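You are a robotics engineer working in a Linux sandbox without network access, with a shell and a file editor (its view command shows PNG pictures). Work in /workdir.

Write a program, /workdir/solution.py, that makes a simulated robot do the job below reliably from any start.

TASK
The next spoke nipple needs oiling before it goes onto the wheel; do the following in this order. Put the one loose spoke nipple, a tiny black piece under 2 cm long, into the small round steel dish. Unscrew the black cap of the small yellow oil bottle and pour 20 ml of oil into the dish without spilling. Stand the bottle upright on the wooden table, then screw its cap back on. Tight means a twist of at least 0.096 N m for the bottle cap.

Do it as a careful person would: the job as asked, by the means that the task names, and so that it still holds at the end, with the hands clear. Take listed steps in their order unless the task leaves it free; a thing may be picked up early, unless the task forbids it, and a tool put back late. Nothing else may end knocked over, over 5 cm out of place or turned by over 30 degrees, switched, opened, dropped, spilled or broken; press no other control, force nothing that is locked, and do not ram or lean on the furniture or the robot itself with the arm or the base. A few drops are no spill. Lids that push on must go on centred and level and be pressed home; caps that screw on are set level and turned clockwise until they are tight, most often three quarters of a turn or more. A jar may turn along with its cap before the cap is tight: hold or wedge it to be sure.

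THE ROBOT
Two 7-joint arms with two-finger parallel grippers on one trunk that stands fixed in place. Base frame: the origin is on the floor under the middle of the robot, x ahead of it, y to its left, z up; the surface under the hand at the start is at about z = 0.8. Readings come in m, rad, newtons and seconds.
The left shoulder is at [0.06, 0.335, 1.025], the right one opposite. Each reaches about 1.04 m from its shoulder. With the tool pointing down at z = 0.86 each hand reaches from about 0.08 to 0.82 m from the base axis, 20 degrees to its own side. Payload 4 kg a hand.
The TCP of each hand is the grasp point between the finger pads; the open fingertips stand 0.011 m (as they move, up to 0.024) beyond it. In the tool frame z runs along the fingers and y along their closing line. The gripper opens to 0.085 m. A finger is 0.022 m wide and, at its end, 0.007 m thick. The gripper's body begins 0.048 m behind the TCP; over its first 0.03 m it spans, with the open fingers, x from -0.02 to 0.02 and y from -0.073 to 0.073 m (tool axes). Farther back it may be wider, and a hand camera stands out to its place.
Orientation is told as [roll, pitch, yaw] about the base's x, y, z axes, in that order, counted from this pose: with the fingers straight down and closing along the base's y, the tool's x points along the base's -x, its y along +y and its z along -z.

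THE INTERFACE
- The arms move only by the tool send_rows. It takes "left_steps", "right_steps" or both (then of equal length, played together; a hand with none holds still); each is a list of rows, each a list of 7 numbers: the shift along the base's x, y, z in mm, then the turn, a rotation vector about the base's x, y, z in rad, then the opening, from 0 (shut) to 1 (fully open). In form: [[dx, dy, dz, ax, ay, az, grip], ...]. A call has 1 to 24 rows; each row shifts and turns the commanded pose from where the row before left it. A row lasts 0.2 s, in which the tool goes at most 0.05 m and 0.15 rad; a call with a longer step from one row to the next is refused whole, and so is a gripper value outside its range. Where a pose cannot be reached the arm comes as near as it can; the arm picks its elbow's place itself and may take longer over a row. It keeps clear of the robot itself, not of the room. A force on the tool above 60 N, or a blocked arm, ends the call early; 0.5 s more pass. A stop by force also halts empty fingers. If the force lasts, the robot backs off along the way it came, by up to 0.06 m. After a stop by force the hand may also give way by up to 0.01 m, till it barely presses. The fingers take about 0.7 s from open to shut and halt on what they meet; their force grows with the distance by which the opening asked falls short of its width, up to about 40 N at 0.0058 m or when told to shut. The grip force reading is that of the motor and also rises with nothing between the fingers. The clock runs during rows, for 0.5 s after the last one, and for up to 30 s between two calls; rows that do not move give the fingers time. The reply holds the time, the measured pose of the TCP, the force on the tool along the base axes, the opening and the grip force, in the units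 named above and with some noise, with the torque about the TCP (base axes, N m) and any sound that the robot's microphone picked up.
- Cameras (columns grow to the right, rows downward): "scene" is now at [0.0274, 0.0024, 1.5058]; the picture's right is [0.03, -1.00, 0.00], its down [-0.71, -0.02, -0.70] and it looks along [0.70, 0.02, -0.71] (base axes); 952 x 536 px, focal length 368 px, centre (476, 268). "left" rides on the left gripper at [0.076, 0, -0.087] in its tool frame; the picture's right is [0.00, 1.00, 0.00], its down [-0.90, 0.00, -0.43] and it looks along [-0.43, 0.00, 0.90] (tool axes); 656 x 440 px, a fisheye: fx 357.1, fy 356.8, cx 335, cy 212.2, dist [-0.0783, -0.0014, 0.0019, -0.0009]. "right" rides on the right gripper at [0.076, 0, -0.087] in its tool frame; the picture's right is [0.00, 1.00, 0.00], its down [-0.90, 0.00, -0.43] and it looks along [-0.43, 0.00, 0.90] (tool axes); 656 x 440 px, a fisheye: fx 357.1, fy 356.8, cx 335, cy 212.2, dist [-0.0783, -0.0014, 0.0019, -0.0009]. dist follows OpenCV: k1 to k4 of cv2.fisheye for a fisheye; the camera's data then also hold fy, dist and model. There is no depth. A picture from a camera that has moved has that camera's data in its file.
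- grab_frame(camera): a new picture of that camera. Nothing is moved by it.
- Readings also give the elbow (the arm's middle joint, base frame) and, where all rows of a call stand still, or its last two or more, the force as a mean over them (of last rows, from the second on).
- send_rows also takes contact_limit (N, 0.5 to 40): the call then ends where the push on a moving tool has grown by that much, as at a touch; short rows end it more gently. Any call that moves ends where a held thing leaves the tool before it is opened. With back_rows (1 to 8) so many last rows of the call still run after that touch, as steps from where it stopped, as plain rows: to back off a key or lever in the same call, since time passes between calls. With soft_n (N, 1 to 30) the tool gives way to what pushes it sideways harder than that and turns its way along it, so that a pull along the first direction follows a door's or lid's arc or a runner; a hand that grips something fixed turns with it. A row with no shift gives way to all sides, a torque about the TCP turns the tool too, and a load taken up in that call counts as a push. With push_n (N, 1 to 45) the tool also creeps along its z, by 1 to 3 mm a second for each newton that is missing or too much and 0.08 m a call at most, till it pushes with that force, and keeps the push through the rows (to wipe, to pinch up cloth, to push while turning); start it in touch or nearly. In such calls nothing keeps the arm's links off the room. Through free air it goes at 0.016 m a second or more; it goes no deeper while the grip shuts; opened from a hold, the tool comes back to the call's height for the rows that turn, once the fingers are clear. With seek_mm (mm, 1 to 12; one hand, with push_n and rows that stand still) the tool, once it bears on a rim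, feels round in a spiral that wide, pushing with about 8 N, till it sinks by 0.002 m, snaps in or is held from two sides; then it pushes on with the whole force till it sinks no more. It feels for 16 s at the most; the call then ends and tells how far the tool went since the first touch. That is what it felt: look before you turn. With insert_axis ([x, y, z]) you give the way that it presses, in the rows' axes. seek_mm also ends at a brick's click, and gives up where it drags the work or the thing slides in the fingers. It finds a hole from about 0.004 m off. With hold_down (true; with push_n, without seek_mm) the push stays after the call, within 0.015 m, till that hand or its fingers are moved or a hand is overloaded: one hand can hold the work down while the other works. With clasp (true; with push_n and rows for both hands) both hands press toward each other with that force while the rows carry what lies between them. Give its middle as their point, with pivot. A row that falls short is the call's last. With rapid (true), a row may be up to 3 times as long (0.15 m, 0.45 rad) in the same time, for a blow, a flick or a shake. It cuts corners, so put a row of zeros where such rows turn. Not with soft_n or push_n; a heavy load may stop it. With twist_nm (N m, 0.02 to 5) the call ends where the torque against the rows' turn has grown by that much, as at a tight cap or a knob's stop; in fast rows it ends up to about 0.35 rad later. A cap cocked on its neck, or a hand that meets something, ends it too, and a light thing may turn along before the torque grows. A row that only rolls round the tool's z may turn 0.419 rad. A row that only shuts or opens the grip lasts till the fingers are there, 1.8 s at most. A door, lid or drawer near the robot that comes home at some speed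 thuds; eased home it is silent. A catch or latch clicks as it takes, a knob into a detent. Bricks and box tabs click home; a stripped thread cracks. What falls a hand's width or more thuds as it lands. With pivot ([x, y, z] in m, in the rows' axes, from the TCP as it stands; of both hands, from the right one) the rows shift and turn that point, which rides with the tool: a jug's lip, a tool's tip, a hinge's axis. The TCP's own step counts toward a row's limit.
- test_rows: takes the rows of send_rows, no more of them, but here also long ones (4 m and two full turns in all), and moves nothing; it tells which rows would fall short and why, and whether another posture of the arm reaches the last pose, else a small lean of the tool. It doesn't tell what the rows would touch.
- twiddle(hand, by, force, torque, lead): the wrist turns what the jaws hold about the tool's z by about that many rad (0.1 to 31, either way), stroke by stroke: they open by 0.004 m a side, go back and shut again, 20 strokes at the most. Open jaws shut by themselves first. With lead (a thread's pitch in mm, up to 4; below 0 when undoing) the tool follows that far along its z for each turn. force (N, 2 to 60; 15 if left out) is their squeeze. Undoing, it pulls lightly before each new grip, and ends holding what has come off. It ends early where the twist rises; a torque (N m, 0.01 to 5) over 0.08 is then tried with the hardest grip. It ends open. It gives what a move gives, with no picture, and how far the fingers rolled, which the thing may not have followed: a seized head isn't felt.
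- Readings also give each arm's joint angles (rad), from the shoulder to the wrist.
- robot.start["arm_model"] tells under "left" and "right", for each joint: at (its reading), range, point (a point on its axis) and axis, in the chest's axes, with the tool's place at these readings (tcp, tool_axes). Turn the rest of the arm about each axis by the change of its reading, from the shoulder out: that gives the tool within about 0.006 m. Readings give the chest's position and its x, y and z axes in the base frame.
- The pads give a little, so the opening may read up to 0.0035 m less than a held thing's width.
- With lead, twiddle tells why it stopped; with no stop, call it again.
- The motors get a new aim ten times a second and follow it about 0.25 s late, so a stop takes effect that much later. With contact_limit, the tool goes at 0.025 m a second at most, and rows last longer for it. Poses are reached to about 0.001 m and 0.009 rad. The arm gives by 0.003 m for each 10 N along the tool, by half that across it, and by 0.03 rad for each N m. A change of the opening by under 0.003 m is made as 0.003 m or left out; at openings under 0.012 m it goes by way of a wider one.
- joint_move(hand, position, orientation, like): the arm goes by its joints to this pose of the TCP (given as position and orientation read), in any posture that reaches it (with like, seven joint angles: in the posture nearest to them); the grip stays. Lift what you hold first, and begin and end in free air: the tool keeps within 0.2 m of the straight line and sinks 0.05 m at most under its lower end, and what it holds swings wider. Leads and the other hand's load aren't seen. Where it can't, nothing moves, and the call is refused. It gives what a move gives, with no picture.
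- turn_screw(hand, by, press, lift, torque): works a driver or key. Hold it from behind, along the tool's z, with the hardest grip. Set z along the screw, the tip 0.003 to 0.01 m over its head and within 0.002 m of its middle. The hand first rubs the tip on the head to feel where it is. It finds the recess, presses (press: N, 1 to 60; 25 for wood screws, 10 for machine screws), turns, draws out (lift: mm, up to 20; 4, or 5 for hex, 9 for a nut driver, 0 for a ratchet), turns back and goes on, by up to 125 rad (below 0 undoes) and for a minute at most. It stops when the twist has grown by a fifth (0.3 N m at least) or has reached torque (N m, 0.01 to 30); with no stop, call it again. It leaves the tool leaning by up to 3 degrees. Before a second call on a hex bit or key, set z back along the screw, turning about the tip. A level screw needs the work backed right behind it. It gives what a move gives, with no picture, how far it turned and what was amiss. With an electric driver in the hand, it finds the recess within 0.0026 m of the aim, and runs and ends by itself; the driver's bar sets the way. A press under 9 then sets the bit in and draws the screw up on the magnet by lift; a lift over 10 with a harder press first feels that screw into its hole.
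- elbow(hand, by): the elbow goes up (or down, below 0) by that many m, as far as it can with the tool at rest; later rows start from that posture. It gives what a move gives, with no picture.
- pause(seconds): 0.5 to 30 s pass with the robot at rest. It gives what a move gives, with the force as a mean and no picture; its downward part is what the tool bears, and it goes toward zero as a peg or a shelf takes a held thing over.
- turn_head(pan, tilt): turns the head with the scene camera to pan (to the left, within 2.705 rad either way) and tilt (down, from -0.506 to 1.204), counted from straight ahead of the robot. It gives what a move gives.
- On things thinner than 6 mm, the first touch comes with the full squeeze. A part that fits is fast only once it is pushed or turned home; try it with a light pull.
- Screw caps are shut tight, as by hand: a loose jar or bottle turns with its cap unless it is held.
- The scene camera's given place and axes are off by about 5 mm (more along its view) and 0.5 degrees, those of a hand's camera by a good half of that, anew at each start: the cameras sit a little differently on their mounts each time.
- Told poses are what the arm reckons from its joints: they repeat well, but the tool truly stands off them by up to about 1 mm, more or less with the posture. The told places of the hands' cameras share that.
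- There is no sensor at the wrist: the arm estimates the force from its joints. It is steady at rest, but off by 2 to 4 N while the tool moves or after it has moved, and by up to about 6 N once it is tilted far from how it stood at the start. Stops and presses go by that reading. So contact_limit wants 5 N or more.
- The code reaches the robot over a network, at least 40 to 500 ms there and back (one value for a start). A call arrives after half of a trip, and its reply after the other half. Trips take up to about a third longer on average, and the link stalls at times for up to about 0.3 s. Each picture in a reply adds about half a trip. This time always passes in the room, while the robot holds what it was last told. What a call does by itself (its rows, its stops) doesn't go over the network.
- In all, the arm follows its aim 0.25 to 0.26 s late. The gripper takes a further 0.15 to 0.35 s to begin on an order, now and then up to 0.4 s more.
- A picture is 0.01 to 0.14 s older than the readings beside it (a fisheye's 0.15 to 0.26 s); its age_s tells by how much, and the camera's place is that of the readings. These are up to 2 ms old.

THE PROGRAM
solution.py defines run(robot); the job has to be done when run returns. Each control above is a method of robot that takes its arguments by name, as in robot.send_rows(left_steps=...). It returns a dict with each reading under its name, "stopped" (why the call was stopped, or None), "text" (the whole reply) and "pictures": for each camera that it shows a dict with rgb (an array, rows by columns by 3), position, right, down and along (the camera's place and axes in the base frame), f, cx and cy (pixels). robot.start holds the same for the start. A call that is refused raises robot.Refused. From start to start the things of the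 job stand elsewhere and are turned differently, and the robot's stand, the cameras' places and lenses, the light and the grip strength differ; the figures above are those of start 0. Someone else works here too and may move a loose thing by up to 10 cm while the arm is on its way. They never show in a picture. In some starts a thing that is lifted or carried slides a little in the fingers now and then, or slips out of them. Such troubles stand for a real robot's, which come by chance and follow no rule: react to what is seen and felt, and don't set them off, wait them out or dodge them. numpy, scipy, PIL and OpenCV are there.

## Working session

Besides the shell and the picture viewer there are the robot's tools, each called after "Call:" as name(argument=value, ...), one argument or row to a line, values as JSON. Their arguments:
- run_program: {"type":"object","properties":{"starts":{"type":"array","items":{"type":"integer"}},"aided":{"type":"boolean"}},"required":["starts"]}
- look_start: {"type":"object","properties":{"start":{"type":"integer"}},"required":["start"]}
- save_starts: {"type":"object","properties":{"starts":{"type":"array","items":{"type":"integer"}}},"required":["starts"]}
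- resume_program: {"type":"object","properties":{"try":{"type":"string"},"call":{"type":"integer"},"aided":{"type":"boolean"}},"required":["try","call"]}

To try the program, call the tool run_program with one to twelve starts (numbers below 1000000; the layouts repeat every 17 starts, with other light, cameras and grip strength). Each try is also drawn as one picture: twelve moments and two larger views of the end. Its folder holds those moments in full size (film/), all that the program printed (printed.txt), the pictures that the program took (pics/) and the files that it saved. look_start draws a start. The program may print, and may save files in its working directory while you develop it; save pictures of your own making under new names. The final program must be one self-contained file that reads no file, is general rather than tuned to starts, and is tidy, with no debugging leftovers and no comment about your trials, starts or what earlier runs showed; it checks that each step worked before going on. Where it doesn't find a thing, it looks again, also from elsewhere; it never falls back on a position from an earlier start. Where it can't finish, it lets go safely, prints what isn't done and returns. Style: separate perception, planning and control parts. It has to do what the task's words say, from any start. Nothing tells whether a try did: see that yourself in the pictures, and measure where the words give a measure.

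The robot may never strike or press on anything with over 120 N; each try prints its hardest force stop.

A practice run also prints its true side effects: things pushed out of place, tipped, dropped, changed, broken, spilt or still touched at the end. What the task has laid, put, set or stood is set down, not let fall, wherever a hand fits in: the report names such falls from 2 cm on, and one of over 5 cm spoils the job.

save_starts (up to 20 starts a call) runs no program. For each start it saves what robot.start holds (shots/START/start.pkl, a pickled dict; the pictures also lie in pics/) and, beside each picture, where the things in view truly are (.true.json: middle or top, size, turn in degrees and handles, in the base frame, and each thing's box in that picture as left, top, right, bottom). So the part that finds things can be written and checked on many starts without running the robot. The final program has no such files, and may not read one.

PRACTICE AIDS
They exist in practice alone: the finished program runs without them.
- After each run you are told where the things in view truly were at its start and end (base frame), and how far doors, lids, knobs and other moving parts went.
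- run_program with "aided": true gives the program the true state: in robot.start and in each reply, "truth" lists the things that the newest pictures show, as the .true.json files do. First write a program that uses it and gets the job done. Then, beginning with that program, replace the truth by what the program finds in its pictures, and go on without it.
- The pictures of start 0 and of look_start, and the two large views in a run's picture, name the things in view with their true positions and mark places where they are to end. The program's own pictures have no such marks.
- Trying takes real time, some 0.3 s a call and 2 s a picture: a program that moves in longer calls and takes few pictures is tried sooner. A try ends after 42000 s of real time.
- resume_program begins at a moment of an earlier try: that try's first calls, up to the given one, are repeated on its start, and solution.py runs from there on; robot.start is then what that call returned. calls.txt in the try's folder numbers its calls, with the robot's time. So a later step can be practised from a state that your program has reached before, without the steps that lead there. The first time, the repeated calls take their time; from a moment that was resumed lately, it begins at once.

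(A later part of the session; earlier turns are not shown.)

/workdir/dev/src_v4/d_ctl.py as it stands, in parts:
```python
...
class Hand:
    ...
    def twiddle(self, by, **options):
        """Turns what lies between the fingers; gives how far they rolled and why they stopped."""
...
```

Call:
run_program(
  starts=[4012,4013,4014,4015,4016,4017,4018,4019,4020,4021,4022,4023],
)

```text
start 4012: the program ran to its end; ended at 308 s after 148 calls; force stops 0; side effects: none; picture: runs/034_start4012/film.png
truly, at the start (base frame, m): nipple dish middle [0.655, -0.176, 0.811], turned 51.0 degrees; oil bottle middle [0.553, 0.348, 0.846], turned -78.0 degrees; lacing table top [0.69, 0.02, 0.8], turned -90.0 degrees; bottle cap middle [0.553, 0.348, 0.888], turned -78.0 degrees; spoke middle [0.598, 0.094, 0.802], turned 176.0 degrees; spoke middle [0.612, 0.084, 0.802], turned 4.0 degrees; spoke middle [0.626, 0.085, 0.802], turned 177.0 degrees; spoke middle [0.639, 0.068, 0.802], turned 4.0 degrees; spoke middle [0.654, 0.097, 0.802], turned 5.0 degrees; spoke middle [0.667, 0.079, 0.802], turned 4.0 degrees; spoke middle [0.681, 0.086, 0.802], turned 177.0 degrees; spoke middle [0.695, 0.078, 0.802], turned 177.0 degrees; spoke middle [0.71, 0.072, 0.802], turned 178.0 degrees; spoke middle [0.724, 0.074, 0.802], turned 178.0 degrees; spoke middle [0.736, 0.082, 0.802], turned 178.0 degrees; spoke middle [0.751, 0.089, 0.802], turned 5.0 degrees
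truly, at the end (base frame, m): nipple dish middle [0.655, -0.176, 0.811], turned 51.0 degrees; oil bottle middle [0.49, 0.1, 0.846], turned -75.0 degrees; lacing table top [0.69, 0.02, 0.8], turned -90.0 degrees; bottle cap middle [0.49, 0.1, 0.889], turned 13.0 degrees; shop rag middle [0.675, 0.502, 0.801], its own corners [[0.571, 0.544, 0.801], [0.572, 0.544, 0.803], [0.771, 0.553, 0.802], [0.77, 0.555, 0.801]], 52% lying open; kitchen scale tare button middle [0.495, -0.674, 0.879], slid to -0.0 (shut 0.0, open 0.002); spoke key middle [0.683, -0.482, 0.804], turned 30.0 degrees
truly, parts that move: kitchen scale tare button slides from 0 (shut) to 2 (open) mm: -0 at the start, -0 to -0 on the way, -0 at the end
Done, with about 20 ml of oil in the dish.

start 4013: the program ran to its end; ended at 298 s after 146 calls; force stops 0; side effects: none; picture: runs/034_start4013/film.png
truly, at the start (base frame, m): nipple dish middle [0.39, -0.059, 0.811], turned 72.0 degrees; oil bottle middle [0.553, 0.281, 0.846], turned -53.0 degrees; lacing table top [0.69, 0.07, 0.8], turned -90.0 degrees; bottle cap middle [0.553, 0.281, 0.888], turned -53.0 degrees; spoke middle [0.598, 0.144, 0.802], turned 176.0 degrees; spoke middle [0.612, 0.134, 0.802], turned 4.0 degrees; spoke middle [0.626, 0.135, 0.802], turned 177.0 degrees; spoke middle [0.639, 0.118, 0.802], turned 4.0 degrees; spoke middle [0.654, 0.147, 0.802], turned 5.0 degrees; spoke middle [0.667, 0.129, 0.802], turned 4.0 degrees; spoke middle [0.681, 0.136, 0.802], turned 177.0 degrees; spoke middle [0.695, 0.128, 0.802], turned 177.0 degrees; spoke middle [0.71, 0.122, 0.802], turned 178.0 degrees; spoke middle [0.724, 0.124, 0.802], turned 178.0 degrees; spoke middle [0.736, 0.132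, 0.802], turned 178.0 degrees
truly, at the end (base frame, m): nipple dish middle [0.39, -0.059, 0.811], turned 72.0 degrees; oil bottle middle [0.46, 0.129, 0.846], turned -50.0 degrees; lacing table top [0.69, 0.07, 0.8], turned -90.0 degrees; bottle cap middle [0.46, 0.129, 0.888], turned 38.0 degrees; kitchen scale tare button middle [0.495, -0.624, 0.879], slid to -0.0 (shut 0.0, open 0.002); spoke key middle [0.683, -0.432, 0.804], turned 30.0 degrees; shop rag middle [0.675, 0.552, 0.801], its own corners [[0.571, 0.594, 0.801], [0.572, 0.594, 0.803], [0.771, 0.603, 0.802], [0.77, 0.605, 0.801]], 52% lying open; spoke middle [0.598, 0.144, 0.802], turned 176.0 degrees; large sprocket middle [0.28, -0.68, 0.861], turned -90.0 degrees; spoke middle [0.612, 0.134, 0.802], turned 4.0 degrees; spoke middle [0.626, 0.135, 0.802], turned 177.0 degrees
truly, parts that move: kitchen scale tare button slides from 0 (shut) to 2 (open) mm: -0 at the start, -0 to -0 on the way, -0 at the end
Done, with about 20 ml of oil in the dish.

start 4014: the program ran to its end; ended at 303 s after 153 calls; force stops 0; side effects: none; picture: runs/034_start4014/film.png
truly, at the start (base frame, m): nipple dish middle [0.424, -0.035, 0.811], turned -44.0 degrees; oil bottle middle [0.534, 0.206, 0.846], turned -78.0 degrees; lacing table top [0.69, 0.02, 0.8], turned -90.0 degrees; bottle cap middle [0.534, 0.206, 0.888], turned -78.0 degrees; spoke middle [0.598, 0.094, 0.802], turned 176.0 degrees; spoke middle [0.612, 0.084, 0.802], turned 4.0 degrees; spoke middle [0.626, 0.085, 0.802], turned 177.0 degrees; spoke middle [0.639, 0.068, 0.802], turned 4.0 degrees; spoke middle [0.654, 0.097, 0.802], turned 5.0 degrees; spoke middle [0.667, 0.079, 0.802], turned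 4.0 degrees; spoke middle [0.681, 0.086, 0.802], turned 177.0 degrees; spoke middle [0.695, 0.078, 0.802], turned 177.0 degrees; spoke middle [0.71, 0.072, 0.802], turned 178.0 degrees; spoke middle [0.724, 0.074, 0.802], turned 178.0 degrees; spoke middle [0.736, 0.082, 0.802], turned 178.0 degrees; spoke middle [0.751, 0.089, 0.802], turned 5.0 degrees
truly, at the end (base frame, m): nipple dish middle [0.424, -0.035, 0.811], turned -44.0 degrees; oil bottle middle [0.481, 0.11, 0.846], turned -75.0 degrees; lacing table top [0.69, 0.02, 0.8], turned -90.0 degrees; bottle cap middle [0.481, 0.11, 0.889], turned 14.0 degrees; shop rag middle [0.675, 0.502, 0.801], its own corners [[0.571, 0.544, 0.801], [0.572, 0.544, 0.803], [0.771, 0.553, 0.802], [0.77, 0.555, 0.801]], 52% lying open; kitchen scale tare button middle [0.495, -0.674, 0.879], slid to -0.0 (shut 0.0, open 0.002); spoke key middle [0.683, -0.482, 0.804], turned 30.0 degrees
truly, parts that move: kitchen scale tare button slides from 0 (shut) to 2 (open) mm: -0 at the start, -0 to -0 on the way, -0 at the end
Done, with about 21 ml of oil in the dish.

start 4015: the program ran to its end; ended at 334 s after 145 calls; force stops 0; side effects: none; picture: runs/034_start4015/film.png
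truly, at the start (base frame, m): spoke nipple middle [0.507, -0.171, 0.803], turned -91.0 degrees; nipple dish middle [0.324, -0.045, 0.811], turned 73.0 degrees; oil bottle middle [0.411, 0.347, 0.846], turned -133.0 degrees; lacing table top [0.64, 0.02, 0.8], turned -90.0 degrees; bottle cap middle [0.411, 0.347, 0.888], turned -133.0 degrees; spoke middle [0.562, 0.084, 0.802], turned 4.0 degrees; spoke middle [0.548, 0.094, 0.802], turned 176.0 degrees; spoke middle [0.589, 0.068, 0.802], turned 4.0 degrees; spoke middle [0.576, 0.085, 0.802], turned 177.0 degrees; spoke middle [0.617, 0.079, 0.802], turned 4.0 degrees; spoke middle [0.604, 0.097, 0.802], turned 5.0 degrees; shop rag middle [0.625, 0.502, 0.801], its own corners [[0.521, 0.544, 0.801], [0.522, 0.544, 0.803], [0.721, 0.553, 0.802], [0.72, 0.555, 0.801]], 52% lying open; spoke middle [0.631, 0.086, 0.802], turned 177.0 degrees; spoke middle [0.645, 0.078, 0.802], turned 177.0 degrees; spoke middle [0.66, 0.072, 0.802], turned 178.0 degrees; spoke middle [0.674, 0.074, 0.802], turned 178.0 degrees
truly, at the end (base frame, m): nipple dish middle [0.324, -0.045, 0.811], turned 73.0 degrees; oil bottle middle [0.36, 0.199, 0.846], turned -134.0 degrees; lacing table top [0.64, 0.02, 0.8], turned -90.0 degrees; bottle cap middle [0.36, 0.199, 0.889], turned -41.0 degrees; shop rag middle [0.625, 0.502, 0.801], its own corners [[0.521, 0.544, 0.801], [0.522, 0.544, 0.803], [0.721, 0.553, 0.802], [0.72, 0.555, 0.801]], 52% lying open; spoke key middle [0.633, -0.482, 0.804], turned 30.0 degrees; kitchen scale tare button middle [0.445, -0.674, 0.879], slid to -0.0 (shut 0.0, open 0.002); spoke middle [0.548, 0.094, 0.802], turned 176.0 degrees
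truly, parts that move: kitchen scale tare button slides from 0 (shut) to 2 (open) mm: -0 at the start, -0 to -0 on the way, -0 at the end
Done, with about 20 ml of oil in the dish.

start 4016: the program ran to its end; ended at 321 s after 136 calls; force stops 0; side effects: none; picture: runs/034_start4016/film.png
truly, at the start (base frame, m): nipple dish middle [0.514, 0.13, 0.811], turned 29.0 degrees; oil bottle middle [0.373, 0.054, 0.846], turned 134.0 degrees; lacing table top [0.69, 0.02, 0.8], turned -90.0 degrees; bottle cap middle [0.373, 0.054, 0.888], turned 134.0 degrees; spoke middle [0.598, 0.094, 0.802], turned 176.0 degrees; spoke middle [0.612, 0.084, 0.802], turned 4.0 degrees; spoke middle [0.639, 0.068, 0.802], turned 4.0 degrees; spoke middle [0.626, 0.085, 0.802], turned 177.0 degrees; spoke middle [0.667, 0.079, 0.802], turned 4.0 degrees; spoke middle [0.654, 0.097, 0.802], turned 5.0 degrees; spoke middle [0.681, 0.086, 0.802], turned 177.0 degrees; spoke middle [0.695, 0.078, 0.802], turned 177.0 degrees; spoke middle [0.71, 0.072, 0.802], turned 178.0 degrees; spoke middle [0.724, 0.074, 0.802], turned 178.0 degrees
truly, at the end (base frame, m): spoke nipple middle [0.511, 0.134, 0.81], turned -91.0 degrees; nipple dish middle [0.514, 0.13, 0.811], turned 29.0 degrees; oil bottle middle [0.374, 0.054, 0.846], turned 132.0 degrees; lacing table top [0.69, 0.02, 0.8], turned -90.0 degrees; shop rag middle [0.675, 0.502, 0.801], its own corners [[0.571, 0.544, 0.801], [0.572, 0.544, 0.803], [0.771, 0.553, 0.802], [0.77, 0.555, 0.801]], 52% lying open; kitchen scale tare button middle [0.495, -0.674, 0.879], slid to -0.0 (shut 0.0, open 0.002); spoke key middle [0.683, -0.482, 0.804], turned 30.0 degrees; bottle cap middle [0.374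, 0.054, 0.889], turned -138.0 degrees
truly, parts that move: kitchen scale tare button slides from 0 (shut) to 2 (open) mm: -0 at the start, -0 to -0 on the way, -0 at the end
Done, with about 20 ml of oil in the dish.

start 4017: the program ran to its end; ended at 296 s after 142 calls; force stops 0; side effects: none; picture: runs/034_start4017/film.png
truly, at the start (base frame, m): spoke nipple middle [0.557, -0.221, 0.803], turned -91.0 degrees; nipple dish middle [0.407, -0.072, 0.811], turned -97.0 degrees; oil bottle middle [0.521, 0.261, 0.846], turned -54.0 degrees; lacing table top [0.69, -0.03, 0.8], turned -90.0 degrees; bottle cap middle [0.521, 0.261, 0.888], turned -54.0 degrees; shop rag middle [0.675, 0.452, 0.801], its own corners [[0.571, 0.494, 0.801], [0.572, 0.494, 0.803], [0.771, 0.503, 0.802], [0.77, 0.505, 0.801]], 52% lying open; spoke middle [0.598, 0.044, 0.802], turned 176.0 degrees; spoke middle [0.612, 0.034, 0.802], turned 4.0 degrees; spoke middle [0.626, 0.035, 0.802], turned 177.0 degrees; spoke middle [0.654, 0.047, 0.802], turned 5.0 degrees; spoke middle [0.639, 0.018, 0.802], turned 4.0 degrees; spoke middle [0.667, 0.029, 0.802], turned 4.0 degrees; spoke middle [0.681, 0.036, 0.802], turned 177.0 degrees; spoke middle [0.695, 0.028, 0.802], turned 177.0 degrees
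truly, at the end (base frame, m): nipple dish middle [0.407, -0.072, 0.811], turned -97.0 degrees; oil bottle middle [0.451, 0.139, 0.846], turned -52.0 degrees; lacing table top [0.69, -0.03, 0.8], turned -90.0 degrees; bottle cap middle [0.451, 0.139, 0.889], turned 37.0 degrees; shop rag middle [0.675, 0.452, 0.801], its own corners [[0.571, 0.494, 0.801], [0.572, 0.494, 0.803], [0.771, 0.503, 0.802], [0.77, 0.505, 0.801]], 52% lying open; spoke key middle [0.683, -0.532, 0.804], turned 30.0 degrees; kitchen scale tare button middle [0.495, -0.724, 0.879], slid to -0.0 (shut 0.0, open 0.002)
truly, parts that move: kitchen scale tare button slides from 0 (shut) to 2 (open) mm: -0 at the start, -0 to -0 on the way, -0 at the end
Done, with about 20 ml of oil in the dish.

start 4018: the program ran to its end; ended at 285 s after 138 calls; force stops 0; side effects: none; picture: runs/034_start4018/film.png
truly, at the start (base frame, m): spoke nipple middle [0.507, -0.121, 0.803], turned -91.0 degrees; nipple dish middle [0.4, 0.081, 0.811], turned -90.0 degrees; oil bottle middle [0.507, 0.158, 0.846], turned -105.0 degrees; lacing table top [0.64, 0.07, 0.8], turned -90.0 degrees; bottle cap middle [0.507, 0.158, 0.888], turned -105.0 degrees; shop rag middle [0.625, 0.552, 0.801], its own corners [[0.521, 0.594, 0.801], [0.522, 0.594, 0.803], [0.721, 0.603, 0.802], [0.72, 0.605, 0.801]], 52% lying open; spoke middle [0.548, 0.144, 0.802], turned 176.0 degrees; spoke middle [0.562, 0.134, 0.802], turned 4.0 degrees; spoke middle [0.604, 0.147, 0.802], turned 5.0 degrees; spoke middle [0.576, 0.135, 0.802], turned 177.0 degrees; spoke middle [0.589, 0.118, 0.802], turned 4.0 degrees; spoke middle [0.617, 0.129, 0.802], turned 4.0 degrees; spoke middle [0.631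, 0.136, 0.802], turned 177.0 degrees; spoke middle [0.645, 0.128, 0.802], turned 177.0 degrees; spoke middle [0.66, 0.122, 0.802], turned 178.0 degrees; spoke middle [0.674, 0.124, 0.802], turned 178.0 degrees
truly, at the end (base frame, m): spoke nipple middle [0.398, 0.081, 0.81], turned -84.0 degrees; nipple dish middle [0.4, 0.081, 0.811], turned -90.0 degrees; oil bottle middle [0.521, 0.03, 0.846], turned -105.0 degrees; lacing table top [0.64, 0.07, 0.8], turned -90.0 degrees; kitchen scale tare button middle [0.445, -0.624, 0.879], slid to -0.0 (shut 0.0, open 0.002); spoke key middle [0.633, -0.432, 0.804], turned 30.0 degrees; shop rag middle [0.625, 0.552, 0.801], its own corners [[0.521, 0.594, 0.801], [0.522, 0.594, 0.803], [0.721, 0.603, 0.802], [0.72, 0.605, 0.801]], 52% lying open; spoke middle [0.548, 0.144, 0.802], turned 176.0 degrees; bottle cap middle [0.521, 0.03, 0.889], turned -15.0 degrees; spoke middle [0.562, 0.134, 0.802], turned 4.0 degrees; spoke middle [0.576, 0.135, 0.802], turned 177.0 degrees; spoke middle [0.604, 0.147, 0.802], turned 5.0 degrees; kitchen scale middle [0.5, -0.71, 0.869], turned 180.0 degrees; spoke middle [0.589, 0.118, 0.802], turned 4.0 degrees; spoke middle [0.617, 0.129, 0.802], turned 4.0 degrees; spoke middle [0.631, 0.136, 0.802], turned 177.0 degrees
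truly, parts that move: kitchen scale tare button slides from 0 (shut) to 2 (open) mm: -0 at the start, -0 to -0 on the way, -0 at the end
Done, with about 20 ml of oil in the dish.

start 4019: the program ran to its end; ended at 340 s after 172 calls; force stops 0; side effects: none; picture: runs/034_start4019/film.png
truly, at the start (base frame, m): nipple dish middle [0.412, -0.12, 0.811], turned -83.0 degrees; oil bottle middle [0.504, 0.184, 0.846], turned 22.0 degrees; lacing table top [0.69, 0.07, 0.8], turned -90.0 degrees; bottle cap middle [0.504, 0.184, 0.888], turned 22.0 degrees; spoke middle [0.598, 0.144, 0.802], turned 176.0 degrees; spoke middle [0.612, 0.134, 0.802], turned 4.0 degrees; spoke middle [0.626, 0.135, 0.802], turned 177.0 degrees; spoke middle [0.639, 0.118, 0.802], turned 4.0 degrees; spoke middle [0.654, 0.147, 0.802], turned 5.0 degrees; spoke middle [0.667, 0.129, 0.802], turned 4.0 degrees; spoke middle [0.681, 0.136, 0.802], turned 177.0 degrees; spoke middle [0.695, 0.128, 0.802], turned 177.0 degrees
truly, at the end (base frame, m): nipple dish middle [0.412, -0.12, 0.811], turned -83.0 degrees; oil bottle middle [0.471, 0.12, 0.846], turned 23.0 degrees; lacing table top [0.69, 0.07, 0.8], turned -90.0 degrees; bottle cap middle [0.471, 0.12, 0.889], turned 114.0 degrees; kitchen scale tare button middle [0.495, -0.624, 0.879], slid to -0.0 (shut 0.0, open 0.002); spoke key middle [0.683, -0.432, 0.804], turned 30.0 degrees; shop rag middle [0.675, 0.552, 0.801], its own corners [[0.571, 0.594, 0.801], [0.572, 0.594, 0.803], [0.771, 0.603, 0.802], [0.77, 0.605, 0.801]], 52% lying open; spoke middle [0.598, 0.144, 0.802], turned 176.0 degrees; large sprocket middle [0.28, -0.68, 0.861], turned -90.0 degrees; spoke middle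 [0.612, 0.134, 0.802], turned 4.0 degrees; spoke middle [0.626, 0.135, 0.802], turned 177.0 degrees
truly, parts that move: kitchen scale tare button slides from 0 (shut) to 2 (open) mm: -0 at the start, -0 to -0 on the way, -0 at the end
Setback: the left hand was stopped in row 7 (left hand): the held thing left the tool; the commanded pose is now the measured one.
Done, with about 20 ml of oil in the dish.

start 4020: the program ran to its end; ended at 287 s after 140 calls; force stops 0; side effects: none; picture: runs/034_start4020/film.png
truly, at the start (base frame, m): nipple dish middle [0.596, -0.093, 0.811], turned 17.0 degrees; oil bottle middle [0.343, 0.121, 0.846], turned 97.0 degrees; lacing table top [0.64, 0.07, 0.8], turned -90.0 degrees; bottle cap middle [0.343, 0.121, 0.888], turned 97.0 degrees; spoke middle [0.548, 0.144, 0.802], turned 176.0 degrees; spoke middle [0.562, 0.134, 0.802], turned 4.0 degrees; spoke middle [0.576, 0.135, 0.802], turned 177.0 degrees; spoke middle [0.589, 0.118, 0.802], turned 4.0 degrees; spoke middle [0.604, 0.147, 0.802], turned 5.0 degrees
truly, at the end (base frame, m): nipple dish middle [0.596, -0.093, 0.811], turned 17.0 degrees; oil bottle middle [0.343, 0.12, 0.846], turned 96.0 degrees; lacing table top [0.64, 0.07, 0.8], turned -90.0 degrees; kitchen scale tare button middle [0.445, -0.624, 0.879], slid to -0.0 (shut 0.0, open 0.002); bottle cap middle [0.343, 0.12, 0.889], turned -173.0 degrees; spoke key middle [0.633, -0.432, 0.804], turned 30.0 degrees; shop rag middle [0.625, 0.552, 0.801], its own corners [[0.521, 0.594, 0.801], [0.522, 0.594, 0.803], [0.721, 0.603, 0.802], [0.72, 0.605, 0.801]], 52% lying open; spoke middle [0.548, 0.144, 0.802], turned 176.0 degrees; spoke middle [0.562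, 0.134, 0.802], turned 4.0 degrees; spoke middle [0.576, 0.135, 0.802], turned 177.0 degrees; spoke middle [0.604, 0.147, 0.802], turned 5.0 degrees; kitchen scale middle [0.5, -0.71, 0.869], turned 180.0 degrees; spoke middle [0.589, 0.118, 0.802], turned 4.0 degrees; spoke middle [0.617, 0.129, 0.802], turned 4.0 degrees; spoke middle [0.631, 0.136, 0.802], turned 177.0 degrees
truly, parts that move: kitchen scale tare button slides from 0 (shut) to 2 (open) mm: -0 at the start, -0 to -0 on the way, -0 at the end
Done, with about 20 ml of oil in the dish.

start 4021: the program ran to its end; ended at 286 s after 152 calls; force stops 0; side effects: none; picture: runs/034_start4021/film.png
truly, at the start (base frame, m): nipple dish middle [0.454, 0.058, 0.811], turned -156.0 degrees; oil bottle middle [0.551, 0.107, 0.846], turned 154.0 degrees; lacing table top [0.69, 0.02, 0.8], turned -90.0 degrees; bottle cap middle [0.551, 0.107, 0.888], turned 154.0 degrees; spoke middle [0.598, 0.094, 0.802], turned 176.0 degrees; spoke middle [0.612, 0.084, 0.802], turned 4.0 degrees; spoke middle [0.626, 0.085, 0.802], turned 177.0 degrees; spoke middle [0.639, 0.068, 0.802], turned 4.0 degrees; spoke middle [0.654, 0.097, 0.802], turned 5.0 degrees; spoke middle [0.667, 0.079, 0.802], turned 4.0 degrees; spoke middle [0.681, 0.086, 0.802], turned 177.0 degrees; spoke middle [0.695, 0.078, 0.802], turned 177.0 degrees
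truly, at the end (base frame, m): nipple dish middle [0.454, 0.058, 0.811], turned -156.0 degrees; oil bottle middle [0.55, -0.03, 0.846], turned 155.0 degrees; lacing table top [0.69, 0.02, 0.8], turned -90.0 degrees; bottle cap middle [0.55, -0.03, 0.889], turned -116.0 degrees; shop rag middle [0.675, 0.502, 0.801], its own corners [[0.571, 0.544, 0.801], [0.572, 0.544, 0.803], [0.771, 0.553, 0.802], [0.77, 0.555, 0.801]], 52% lying open; kitchen scale tare button middle [0.495, -0.674, 0.879], slid to -0.0 (shut 0.0, open 0.002); spoke key middle [0.683, -0.482, 0.804], turned 30.0 degrees
truly, parts that move: kitchen scale tare button slides from 0 (shut) to 2 (open) mm: -0 at the start, -0 to -0 on the way, -0 at the end
Done, with about 21 ml of oil in the dish.

start 4022: the program ran to its end; ended at 267 s after 135 calls; force stops 0; side effects: none; picture: runs/034_start4022/film.png
truly, at the start (base frame, m): nipple dish middle [0.432, -0.149, 0.811], turned -168.0 degrees; oil bottle middle [0.396, 0.119, 0.846], turned -48.0 degrees; lacing table top [0.69, 0.02, 0.8], turned -90.0 degrees; bottle cap middle [0.396, 0.119, 0.888], turned -48.0 degrees
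truly, at the end (base frame, m): nipple dish middle [0.432, -0.149, 0.811], turned -168.0 degrees; oil bottle middle [0.397, 0.119, 0.846], turned -47.0 degrees; lacing table top [0.69, 0.02, 0.8], turned -90.0 degrees; bottle cap middle [0.397, 0.119, 0.889], turned 42.0 degrees; shop rag middle [0.675, 0.502, 0.801], its own corners [[0.571, 0.544, 0.801], [0.572, 0.544, 0.803], [0.771, 0.553, 0.802], [0.77, 0.555, 0.801]], 52% lying open; kitchen scale tare button middle [0.495, -0.674, 0.879], slid to -0.0 (shut 0.0, open 0.002); spoke key middle [0.683, -0.482, 0.804], turned 30.0 degrees
truly, parts that move: kitchen scale tare button slides from 0 (shut) to 2 (open) mm: -0 at the start, -0 to -0 on the way, -0 at the end
Done, with about 20 ml of oil in the dish.

start 4023: the program ran to its end; ended at 261 s after 137 calls; force stops 0; side effects: none; picture: runs/034_start4023/film.png
truly, at the start (base frame, m): nipple dish middle [0.356, -0.244, 0.811], turned -33.0 degrees; oil bottle middle [0.456, 0.216, 0.846], turned 169.0 degrees; lacing table top [0.64, 0.02, 0.8], turned -90.0 degrees; bottle cap middle [0.456, 0.216, 0.888], turned 169.0 degrees; spoke middle [0.548, 0.094, 0.802], turned 176.0 degrees; spoke middle [0.562, 0.084, 0.802], turned 4.0 degrees; spoke middle [0.576, 0.085, 0.802], turned 177.0 degrees; spoke middle [0.589, 0.068, 0.802], turned 4.0 degrees; spoke middle [0.604, 0.097, 0.802], turned 5.0 degrees; spoke middle [0.617, 0.079, 0.802], turned 4.0 degrees; spoke middle [0.631, 0.086, 0.802], turned 177.0 degrees; spoke middle [0.645, 0.078, 0.802], turned 177.0 degrees; spoke middle [0.66, 0.072, 0.802], turned 178.0 degrees; spoke middle [0.674, 0.074, 0.802], turned 178.0 degrees; spoke middle [0.686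, 0.083, 0.802], turned 178.0 degrees; spoke middle [0.701, 0.089, 0.802], turned 5.0 degrees
truly, at the end (base frame, m): nipple dish middle [0.356, -0.244, 0.811], turned -33.0 degrees; oil bottle middle [0.42, 0.16, 0.846], turned 165.0 degrees; lacing table top [0.64, 0.02, 0.8], turned -90.0 degrees; bottle cap middle [0.42, 0.16, 0.889], turned -102.0 degrees; shop rag middle [0.625, 0.502, 0.801], its own corners [[0.521, 0.544, 0.801], [0.522, 0.544, 0.803], [0.721, 0.553, 0.802], [0.72, 0.555, 0.801]], 52% lying open; spoke key middle [0.633, -0.482, 0.804], turned 30.0 degrees; kitchen scale tare button middle [0.445, -0.674, 0.879], slid to -0.0 (shut 0.0, open 0.002); spoke middle [0.548, 0.094, 0.802], turned 176.0 degrees
truly, parts that move: kitchen scale tare button slides from 0 (shut) to 2 (open) mm: -0 at the start, -0 to -0 on the way, -0 at the end
Done, with about 21 ml of oil in the dish.
```

```bash
cd /workdir/dev; python3 ver.py 034; cmp ../solution.py ../runs/034_start4012/solution.py && echo same
```

```text
034_start4012 rim z 0.8210 colour/level: 12.0/0.8 16.2/17.2 16.4/17.6 18.3/19.2 20.0/20.5
034_start4013 rim z 0.8166 colour/level: 11.4/5.6 15.3/17.2 16.2/18.0 16.7/19.2 18.7/19.6
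034_start4014 rim z 0.8223 colour/level: 17.4/17.6 18.3/18.0 18.9/18.8 19.6/19.2 21.9/20.9
034_start4015 rim z 0.8191 colour/level: 15.7/17.2 15.9/17.2 17.4/18.8 17.9/18.8 19.7/20.5
034_start4016 rim z 0.8257 colour/level: 16.4/16.0 18.3/17.6 19.0/18.4 19.5/18.4 20.3/18.8
034_start4017 rim z 0.8186 colour/level: 11.7/0.8 15.6/16.8 16.7/17.2 18.4/19.6 19.8/20.0
034_start4018 rim z 0.8187 colour/level: 11.3/0.0 15.1/16.0 15.7/16.4 18.2/18.4 20.3/19.6
034_start4019 rim z 0.8178 colour/level: 17.0/16.8 16.7/17.2 17.7/18.0 18.5/18.8 19.2/19.2
034_start4020 rim z 0.8177 colour/level: 11.3/10.0 15.1/16.4 16.1/16.4 17.6/16.8 19.3/18.4
034_start4021 rim z 0.8282 colour/level: 16.3/15.6 19.5/17.6 19.5/17.6 19.8/18.0 21.8/19.2
034_start4022 rim z 0.8200 colour/level: 16.4/18.0 17.8/18.8 18.1/18.8 18.9/19.2 19.8/20.5
034_start4023 rim z 0.8152 colour/level: 11.7/1.2 15.7/17.6 16.6/18.4 19.5/20.9 20.5/21.4
same
```

View /workdir/runs/034_start4019/film.png

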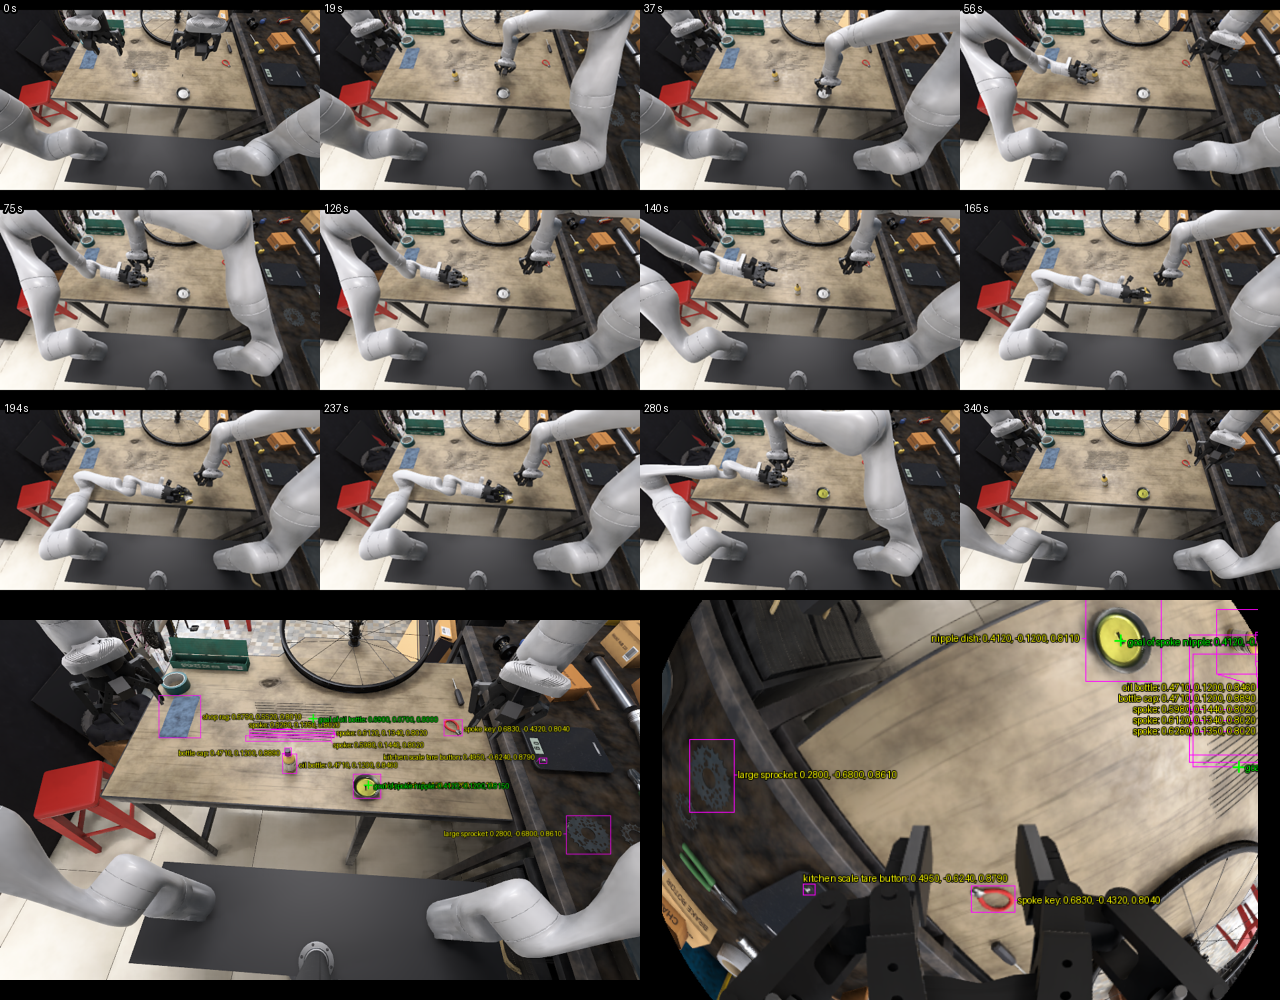

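View /tmp/a.png

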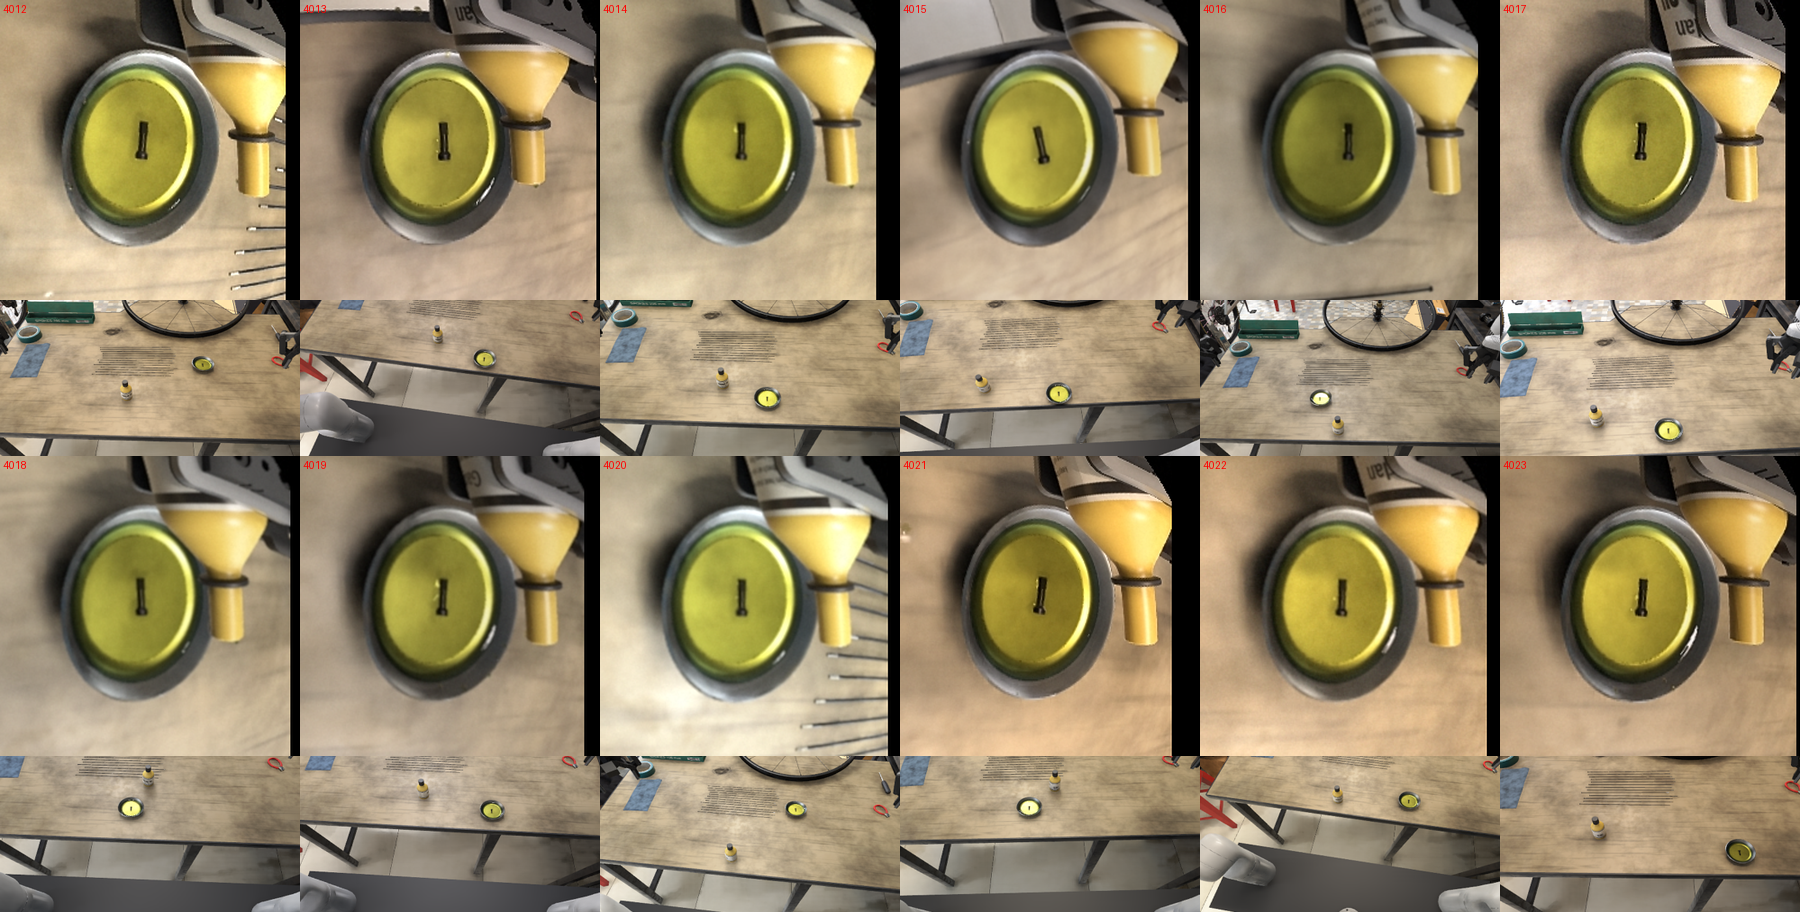

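```bash
cd /workdir; ls runs | tr '\n' ' '; echo; f=$(ls -d runs/028_* | head -1); grep -n -i -B1 -A8 "twiddle\|rolled" $f/log.txt | cut -c1-260 | head -90; tail -22 runs/034_start4018/calls.txt; ls dev; ls *.md dev/*.md 2>/dev/null
```

```text
002_start2 003_start2 004_start2 005_start2 006_start2 007_start2 009_start0 009_start3 010_start0 010_start3 011_start0 011_start11 011_start16 011_start4 011_start6 011_start9 012_start19 012_start33 012_start40 013_start35 013_start39 013_start41 013_start44 015_start25 015_start29 015_start30 015_start31 015_start32 015_start41 016_start51 016_start52 016_start53 016_start54 016_start55 016_start56 016_start57 016_start58 016_start59 016_start60 016_start61 016_start62 017_start51 017_start54 017_start56 017_start59 017_start60 017_start62 018_start40 018_start47 018_start57 019_start53 019_start56 019_start58 019_start59 020_start40 020_start47 021_start40 021_start47 022_start31 022_start40 022_start47 023_start4 023_start53 023_start56 023_start58 023_start59 023_start62 024_start53 024_start63 024_start64 024_start65 024_start66 024_start67 024_start68 024_start69 025_start70 025_start72 025_start74 025_start77 025_start78 025_start85 026_start71 026_start72 026_start73 026_start76 026_start77 026_start81 027_start71 027_start73 028_start73 028_start90 028_start93 028_start98 029_start2006 029_start2007 029_start2008 029_start2009 029_start2010 029_start2011 033_start2010 033_start4007 033_start4008 033_start4009 033_start4010 033_start4011 034_start4012 034_start4013 034_start4014 034_start4015 034_start4016 034_start4017 034_start4018 034_start4019 034_start4020 034_start4021 034_start4022 034_start4023 
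24-[ 49  73.2] neck <0.4495 0.1404 0.8000 s0.89 hU> left says [0.4499 0.1403 0.799 ] T [0.449, 0.14, 0.847] tilt 0 z [0.8, 0.893]
25:[ 53 113.3] twiddle right [0.4492 0.1402 0.9152] w 0.0171 q7 2.6970 fingers rolled: -6.981 | strokes: 3 | stopped: it has come off its thread and is still held
26-[ 56 117.2] STEP pour_oil
27-[ 62 128.5] sight dish <0.4074 -0.0729 0.8204 s0.89 hU> <0.4939 -0.1836 0.8203 s0.17 hU> T [0.407, -0.072, 0.811] tilt 0 z [0.8, 0.821]
28-[ 63 128.5] held bottle [-40.8083  -0.9475  15.4452] [ 0.9596  0.0051 -0.2813] 0.9200 T centre [3.3 0.4 2.7] tilt 0
29-[ 66 133.9] follow dish <0.4072 -0.0730 0.8201 s0.79 hU>
30-[ 67 133.9] held bottle [-39.2411  -1.5774  15.0711] [ 0.959   0.0036 -0.2835] 0.8800 T centre [ 3.8 -0.8  3.2] tilt 48
31-[ 68 136.4] STEP stand_bottle
32-[ 68 136.4] spot [0.45 0.14 0.8 ]
33-[ 72 142.1] held bottle [-40.5908  -0.9677  16.1805] [ 0.9616  0.001  -0.2744] 0.8600 T centre [ 5.  -0.   3.4] tilt 1
--
44-[ 85 165.8] sought 0.0118 T [0.45, 0.139, 0.892] tilt 1 z [0.884, 0.9]
45:[ 86 184.7] twiddle right [0.4494 0.139  0.9073] w 0.0264 q7 -1.2850 fingers rolled: 4.747 | strokes: 3 | stopped: the twist at the wrist rose to the torque asked for
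46:[ 87 196.5] twiddle right [0.4494 0.1391 0.9074] w 0.0264 q7 -1.3790 fingers rolled: 0.035 | strokes: 2 | stopped: the twist at the wrist rose to the torque asked for
47-[ 91 203.4] proud -0.0001 T [0.449, 0.139, 0.889] tilt 1 z [0.881, 0.897]
48-[ 91 203.4] STEP clear_hands
117 224.4 s send_rows
118 224.6 s grab_frame
119 226.2 s send_rows
120 226.4 s grab_frame
121 228.6 s send_rows
122 229.8 s send_rows
123 230.0 s grab_frame
124 231.5 s send_rows
125 232.5 s send_rows
126 235.1 s send_rows
127 253.8 s twiddle
128 265.8 s twiddle
129 267.1 s send_rows
130 268.9 s send_rows
131 271.9 s send_rows
132 272.1 s grab_frame
133 273.2 s send_rows
134 274.9 s send_rows
135 276.6 s send_rows
136 278.2 s send_rows
137 281.3 s send_rows
138 284.5 s send_rows
bench.py
build.py
cast.py
chk.py
core.py
dbg.py
det.py
e1.py
e2.py
e3.py
e4.py
e5.py
e6.py
ed.py
fing.py
fitbottle.py
fitdish.py
fitdish2.py
g1.py
geo.py
lib0.py
mont.py
n1.py
plot.py
src
src_v1
src_v2
src_v3
src_v4
t2.py
t3.py
t4.py
t_.py
tb.py
tc2.py
tc3.py
tcap.py
tdet.py
thb.py
tset.py
ver.py
x1.py
x2.py
x3.py
x4.py
```

```bash
cd /workdir; cp solution.py dev/final_v5.py; cp -r dev/src dev/src_v5; cat > solution.py <<'E'
def run(robot):
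    for by, torque, lead in ((-1.0, 0.1, -2.5), (-1.0, 0.13, -2.5), (3.0, 0.3, 2.5), (3.0, 0.45, 2.5)):
        r = robot.twiddle(hand="right", by=by, force=20, torque=torque, lead=lead)
        print(by, torque, [l for l in r["text"].splitlines() if l.split(":")[0] in ("fingers rolled", "strokes", "stopped")],
              [(t.get("name"), t.get("middle"), t.get("turn", t.get("turned"))) for t in r.get("truth", []) if "cap" in str(t.get("name"))])
    robot.send_rows(right_steps=[[0, 0, 0, 0, 0, 0, 0.5]] + [[0, 0, 20, 0, 0, 0, 0.5]] * 4)
    robot.grab_frame(camera="left")
E
```

```text
(no output)
```

Call:
resume_program(
  try="runs/034_start4018",
  call=128,
)

```text
start 4018: the program ran to its end; ended at 316 s after 6 calls; force stops 0; side effects: spoke oil is still touched; picture: runs/035_start4018/film.png
truly, at the start (base frame, m): spoke nipple middle [0.507, -0.121, 0.803], turned -91.0 degrees; nipple dish middle [0.4, 0.081, 0.811], turned -90.0 degrees; oil bottle middle [0.507, 0.158, 0.846], turned -105.0 degrees; lacing table top [0.64, 0.07, 0.8], turned -90.0 degrees; bottle cap middle [0.507, 0.158, 0.888], turned -105.0 degrees; shop rag middle [0.625, 0.552, 0.801], its own corners [[0.521, 0.594, 0.801], [0.522, 0.594, 0.803], [0.721, 0.603, 0.802], [0.72, 0.605, 0.801]], 52% lying open; spoke middle [0.548, 0.144, 0.802], turned 176.0 degrees; spoke middle [0.562, 0.134, 0.802], turned 4.0 degrees; spoke middle [0.604, 0.147, 0.802], turned 5.0 degrees; spoke middle [0.576, 0.135, 0.802], turned 177.0 degrees; spoke middle [0.589, 0.118, 0.802], turned 4.0 degrees; spoke middle [0.617, 0.129, 0.802], turned 4.0 degrees; spoke middle [0.631, 0.136, 0.802], turned 177.0 degrees; spoke middle [0.645, 0.128, 0.802], turned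 177.0 degrees; spoke middle [0.66, 0.122, 0.802], turned 178.0 degrees; spoke middle [0.674, 0.124, 0.802], turned 178.0 degrees
truly, at the end (base frame, m): spoke nipple middle [0.398, 0.081, 0.81], turned -84.0 degrees; nipple dish middle [0.4, 0.081, 0.811], turned -90.0 degrees; oil bottle middle [0.521, 0.03, 0.847], turned -105.0 degrees; lacing table top [0.64, 0.07, 0.8], turned -90.0 degrees; bottle cap middle [0.52, 0.03, 0.889], turned -14.0 degrees; spoke middle [0.562, 0.134, 0.802], turned 4.0 degrees; spoke middle [0.589, 0.118, 0.802], turned 4.0 degrees; spoke middle [0.548, 0.144, 0.802], turned 176.0 degrees; spoke middle [0.576, 0.135, 0.802], turned 177.0 degrees; spoke middle [0.617, 0.129, 0.802], turned 4.0 degrees; spoke middle [0.604, 0.147, 0.802], turned 5.0 degrees; spoke middle [0.631, 0.136, 0.802], turned 177.0 degrees; spoke middle [0.645, 0.128, 0.802], turned 177.0 degrees; spoke middle [0.66, 0.122, 0.802], turned 178.0 degrees; spoke middle [0.674, 0.124, 0.802], turned 178.0 degrees; spoke middle [0.686, 0.133, 0.802], turned 178.0 degrees
truly, parts that move: kitchen scale tare button slides from 0 (shut) to 2 (open) mm: -0 at the start, -0 to -0 on the way, -0 at the end
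-1.0 0.1 ['fingers rolled: -0.017', 'strokes: 2', 'stopped: the twist at the wrist rose to the torque asked for'] []
-1.0 0.13 ['fingers rolled: -0.035', 'strokes: 2', 'stopped: the twist at the wrist rose to the torque asked for'] []
3.0 0.3 ['fingers rolled: 0.192', 'strokes: 2', 'stopped: the twist at the wrist rose to the torque asked for'] []
3.0 0.45 ['fingers rolled: 0.035', 'strokes: 2', 'stopped: the twist at the wrist rose to the torque asked for'] []
```

```bash
cd /workdir; cp dev/final_v5.py solution.py; cmp solution.py runs/034_start4012/solution.py && echo restored
```

```text
restored
```

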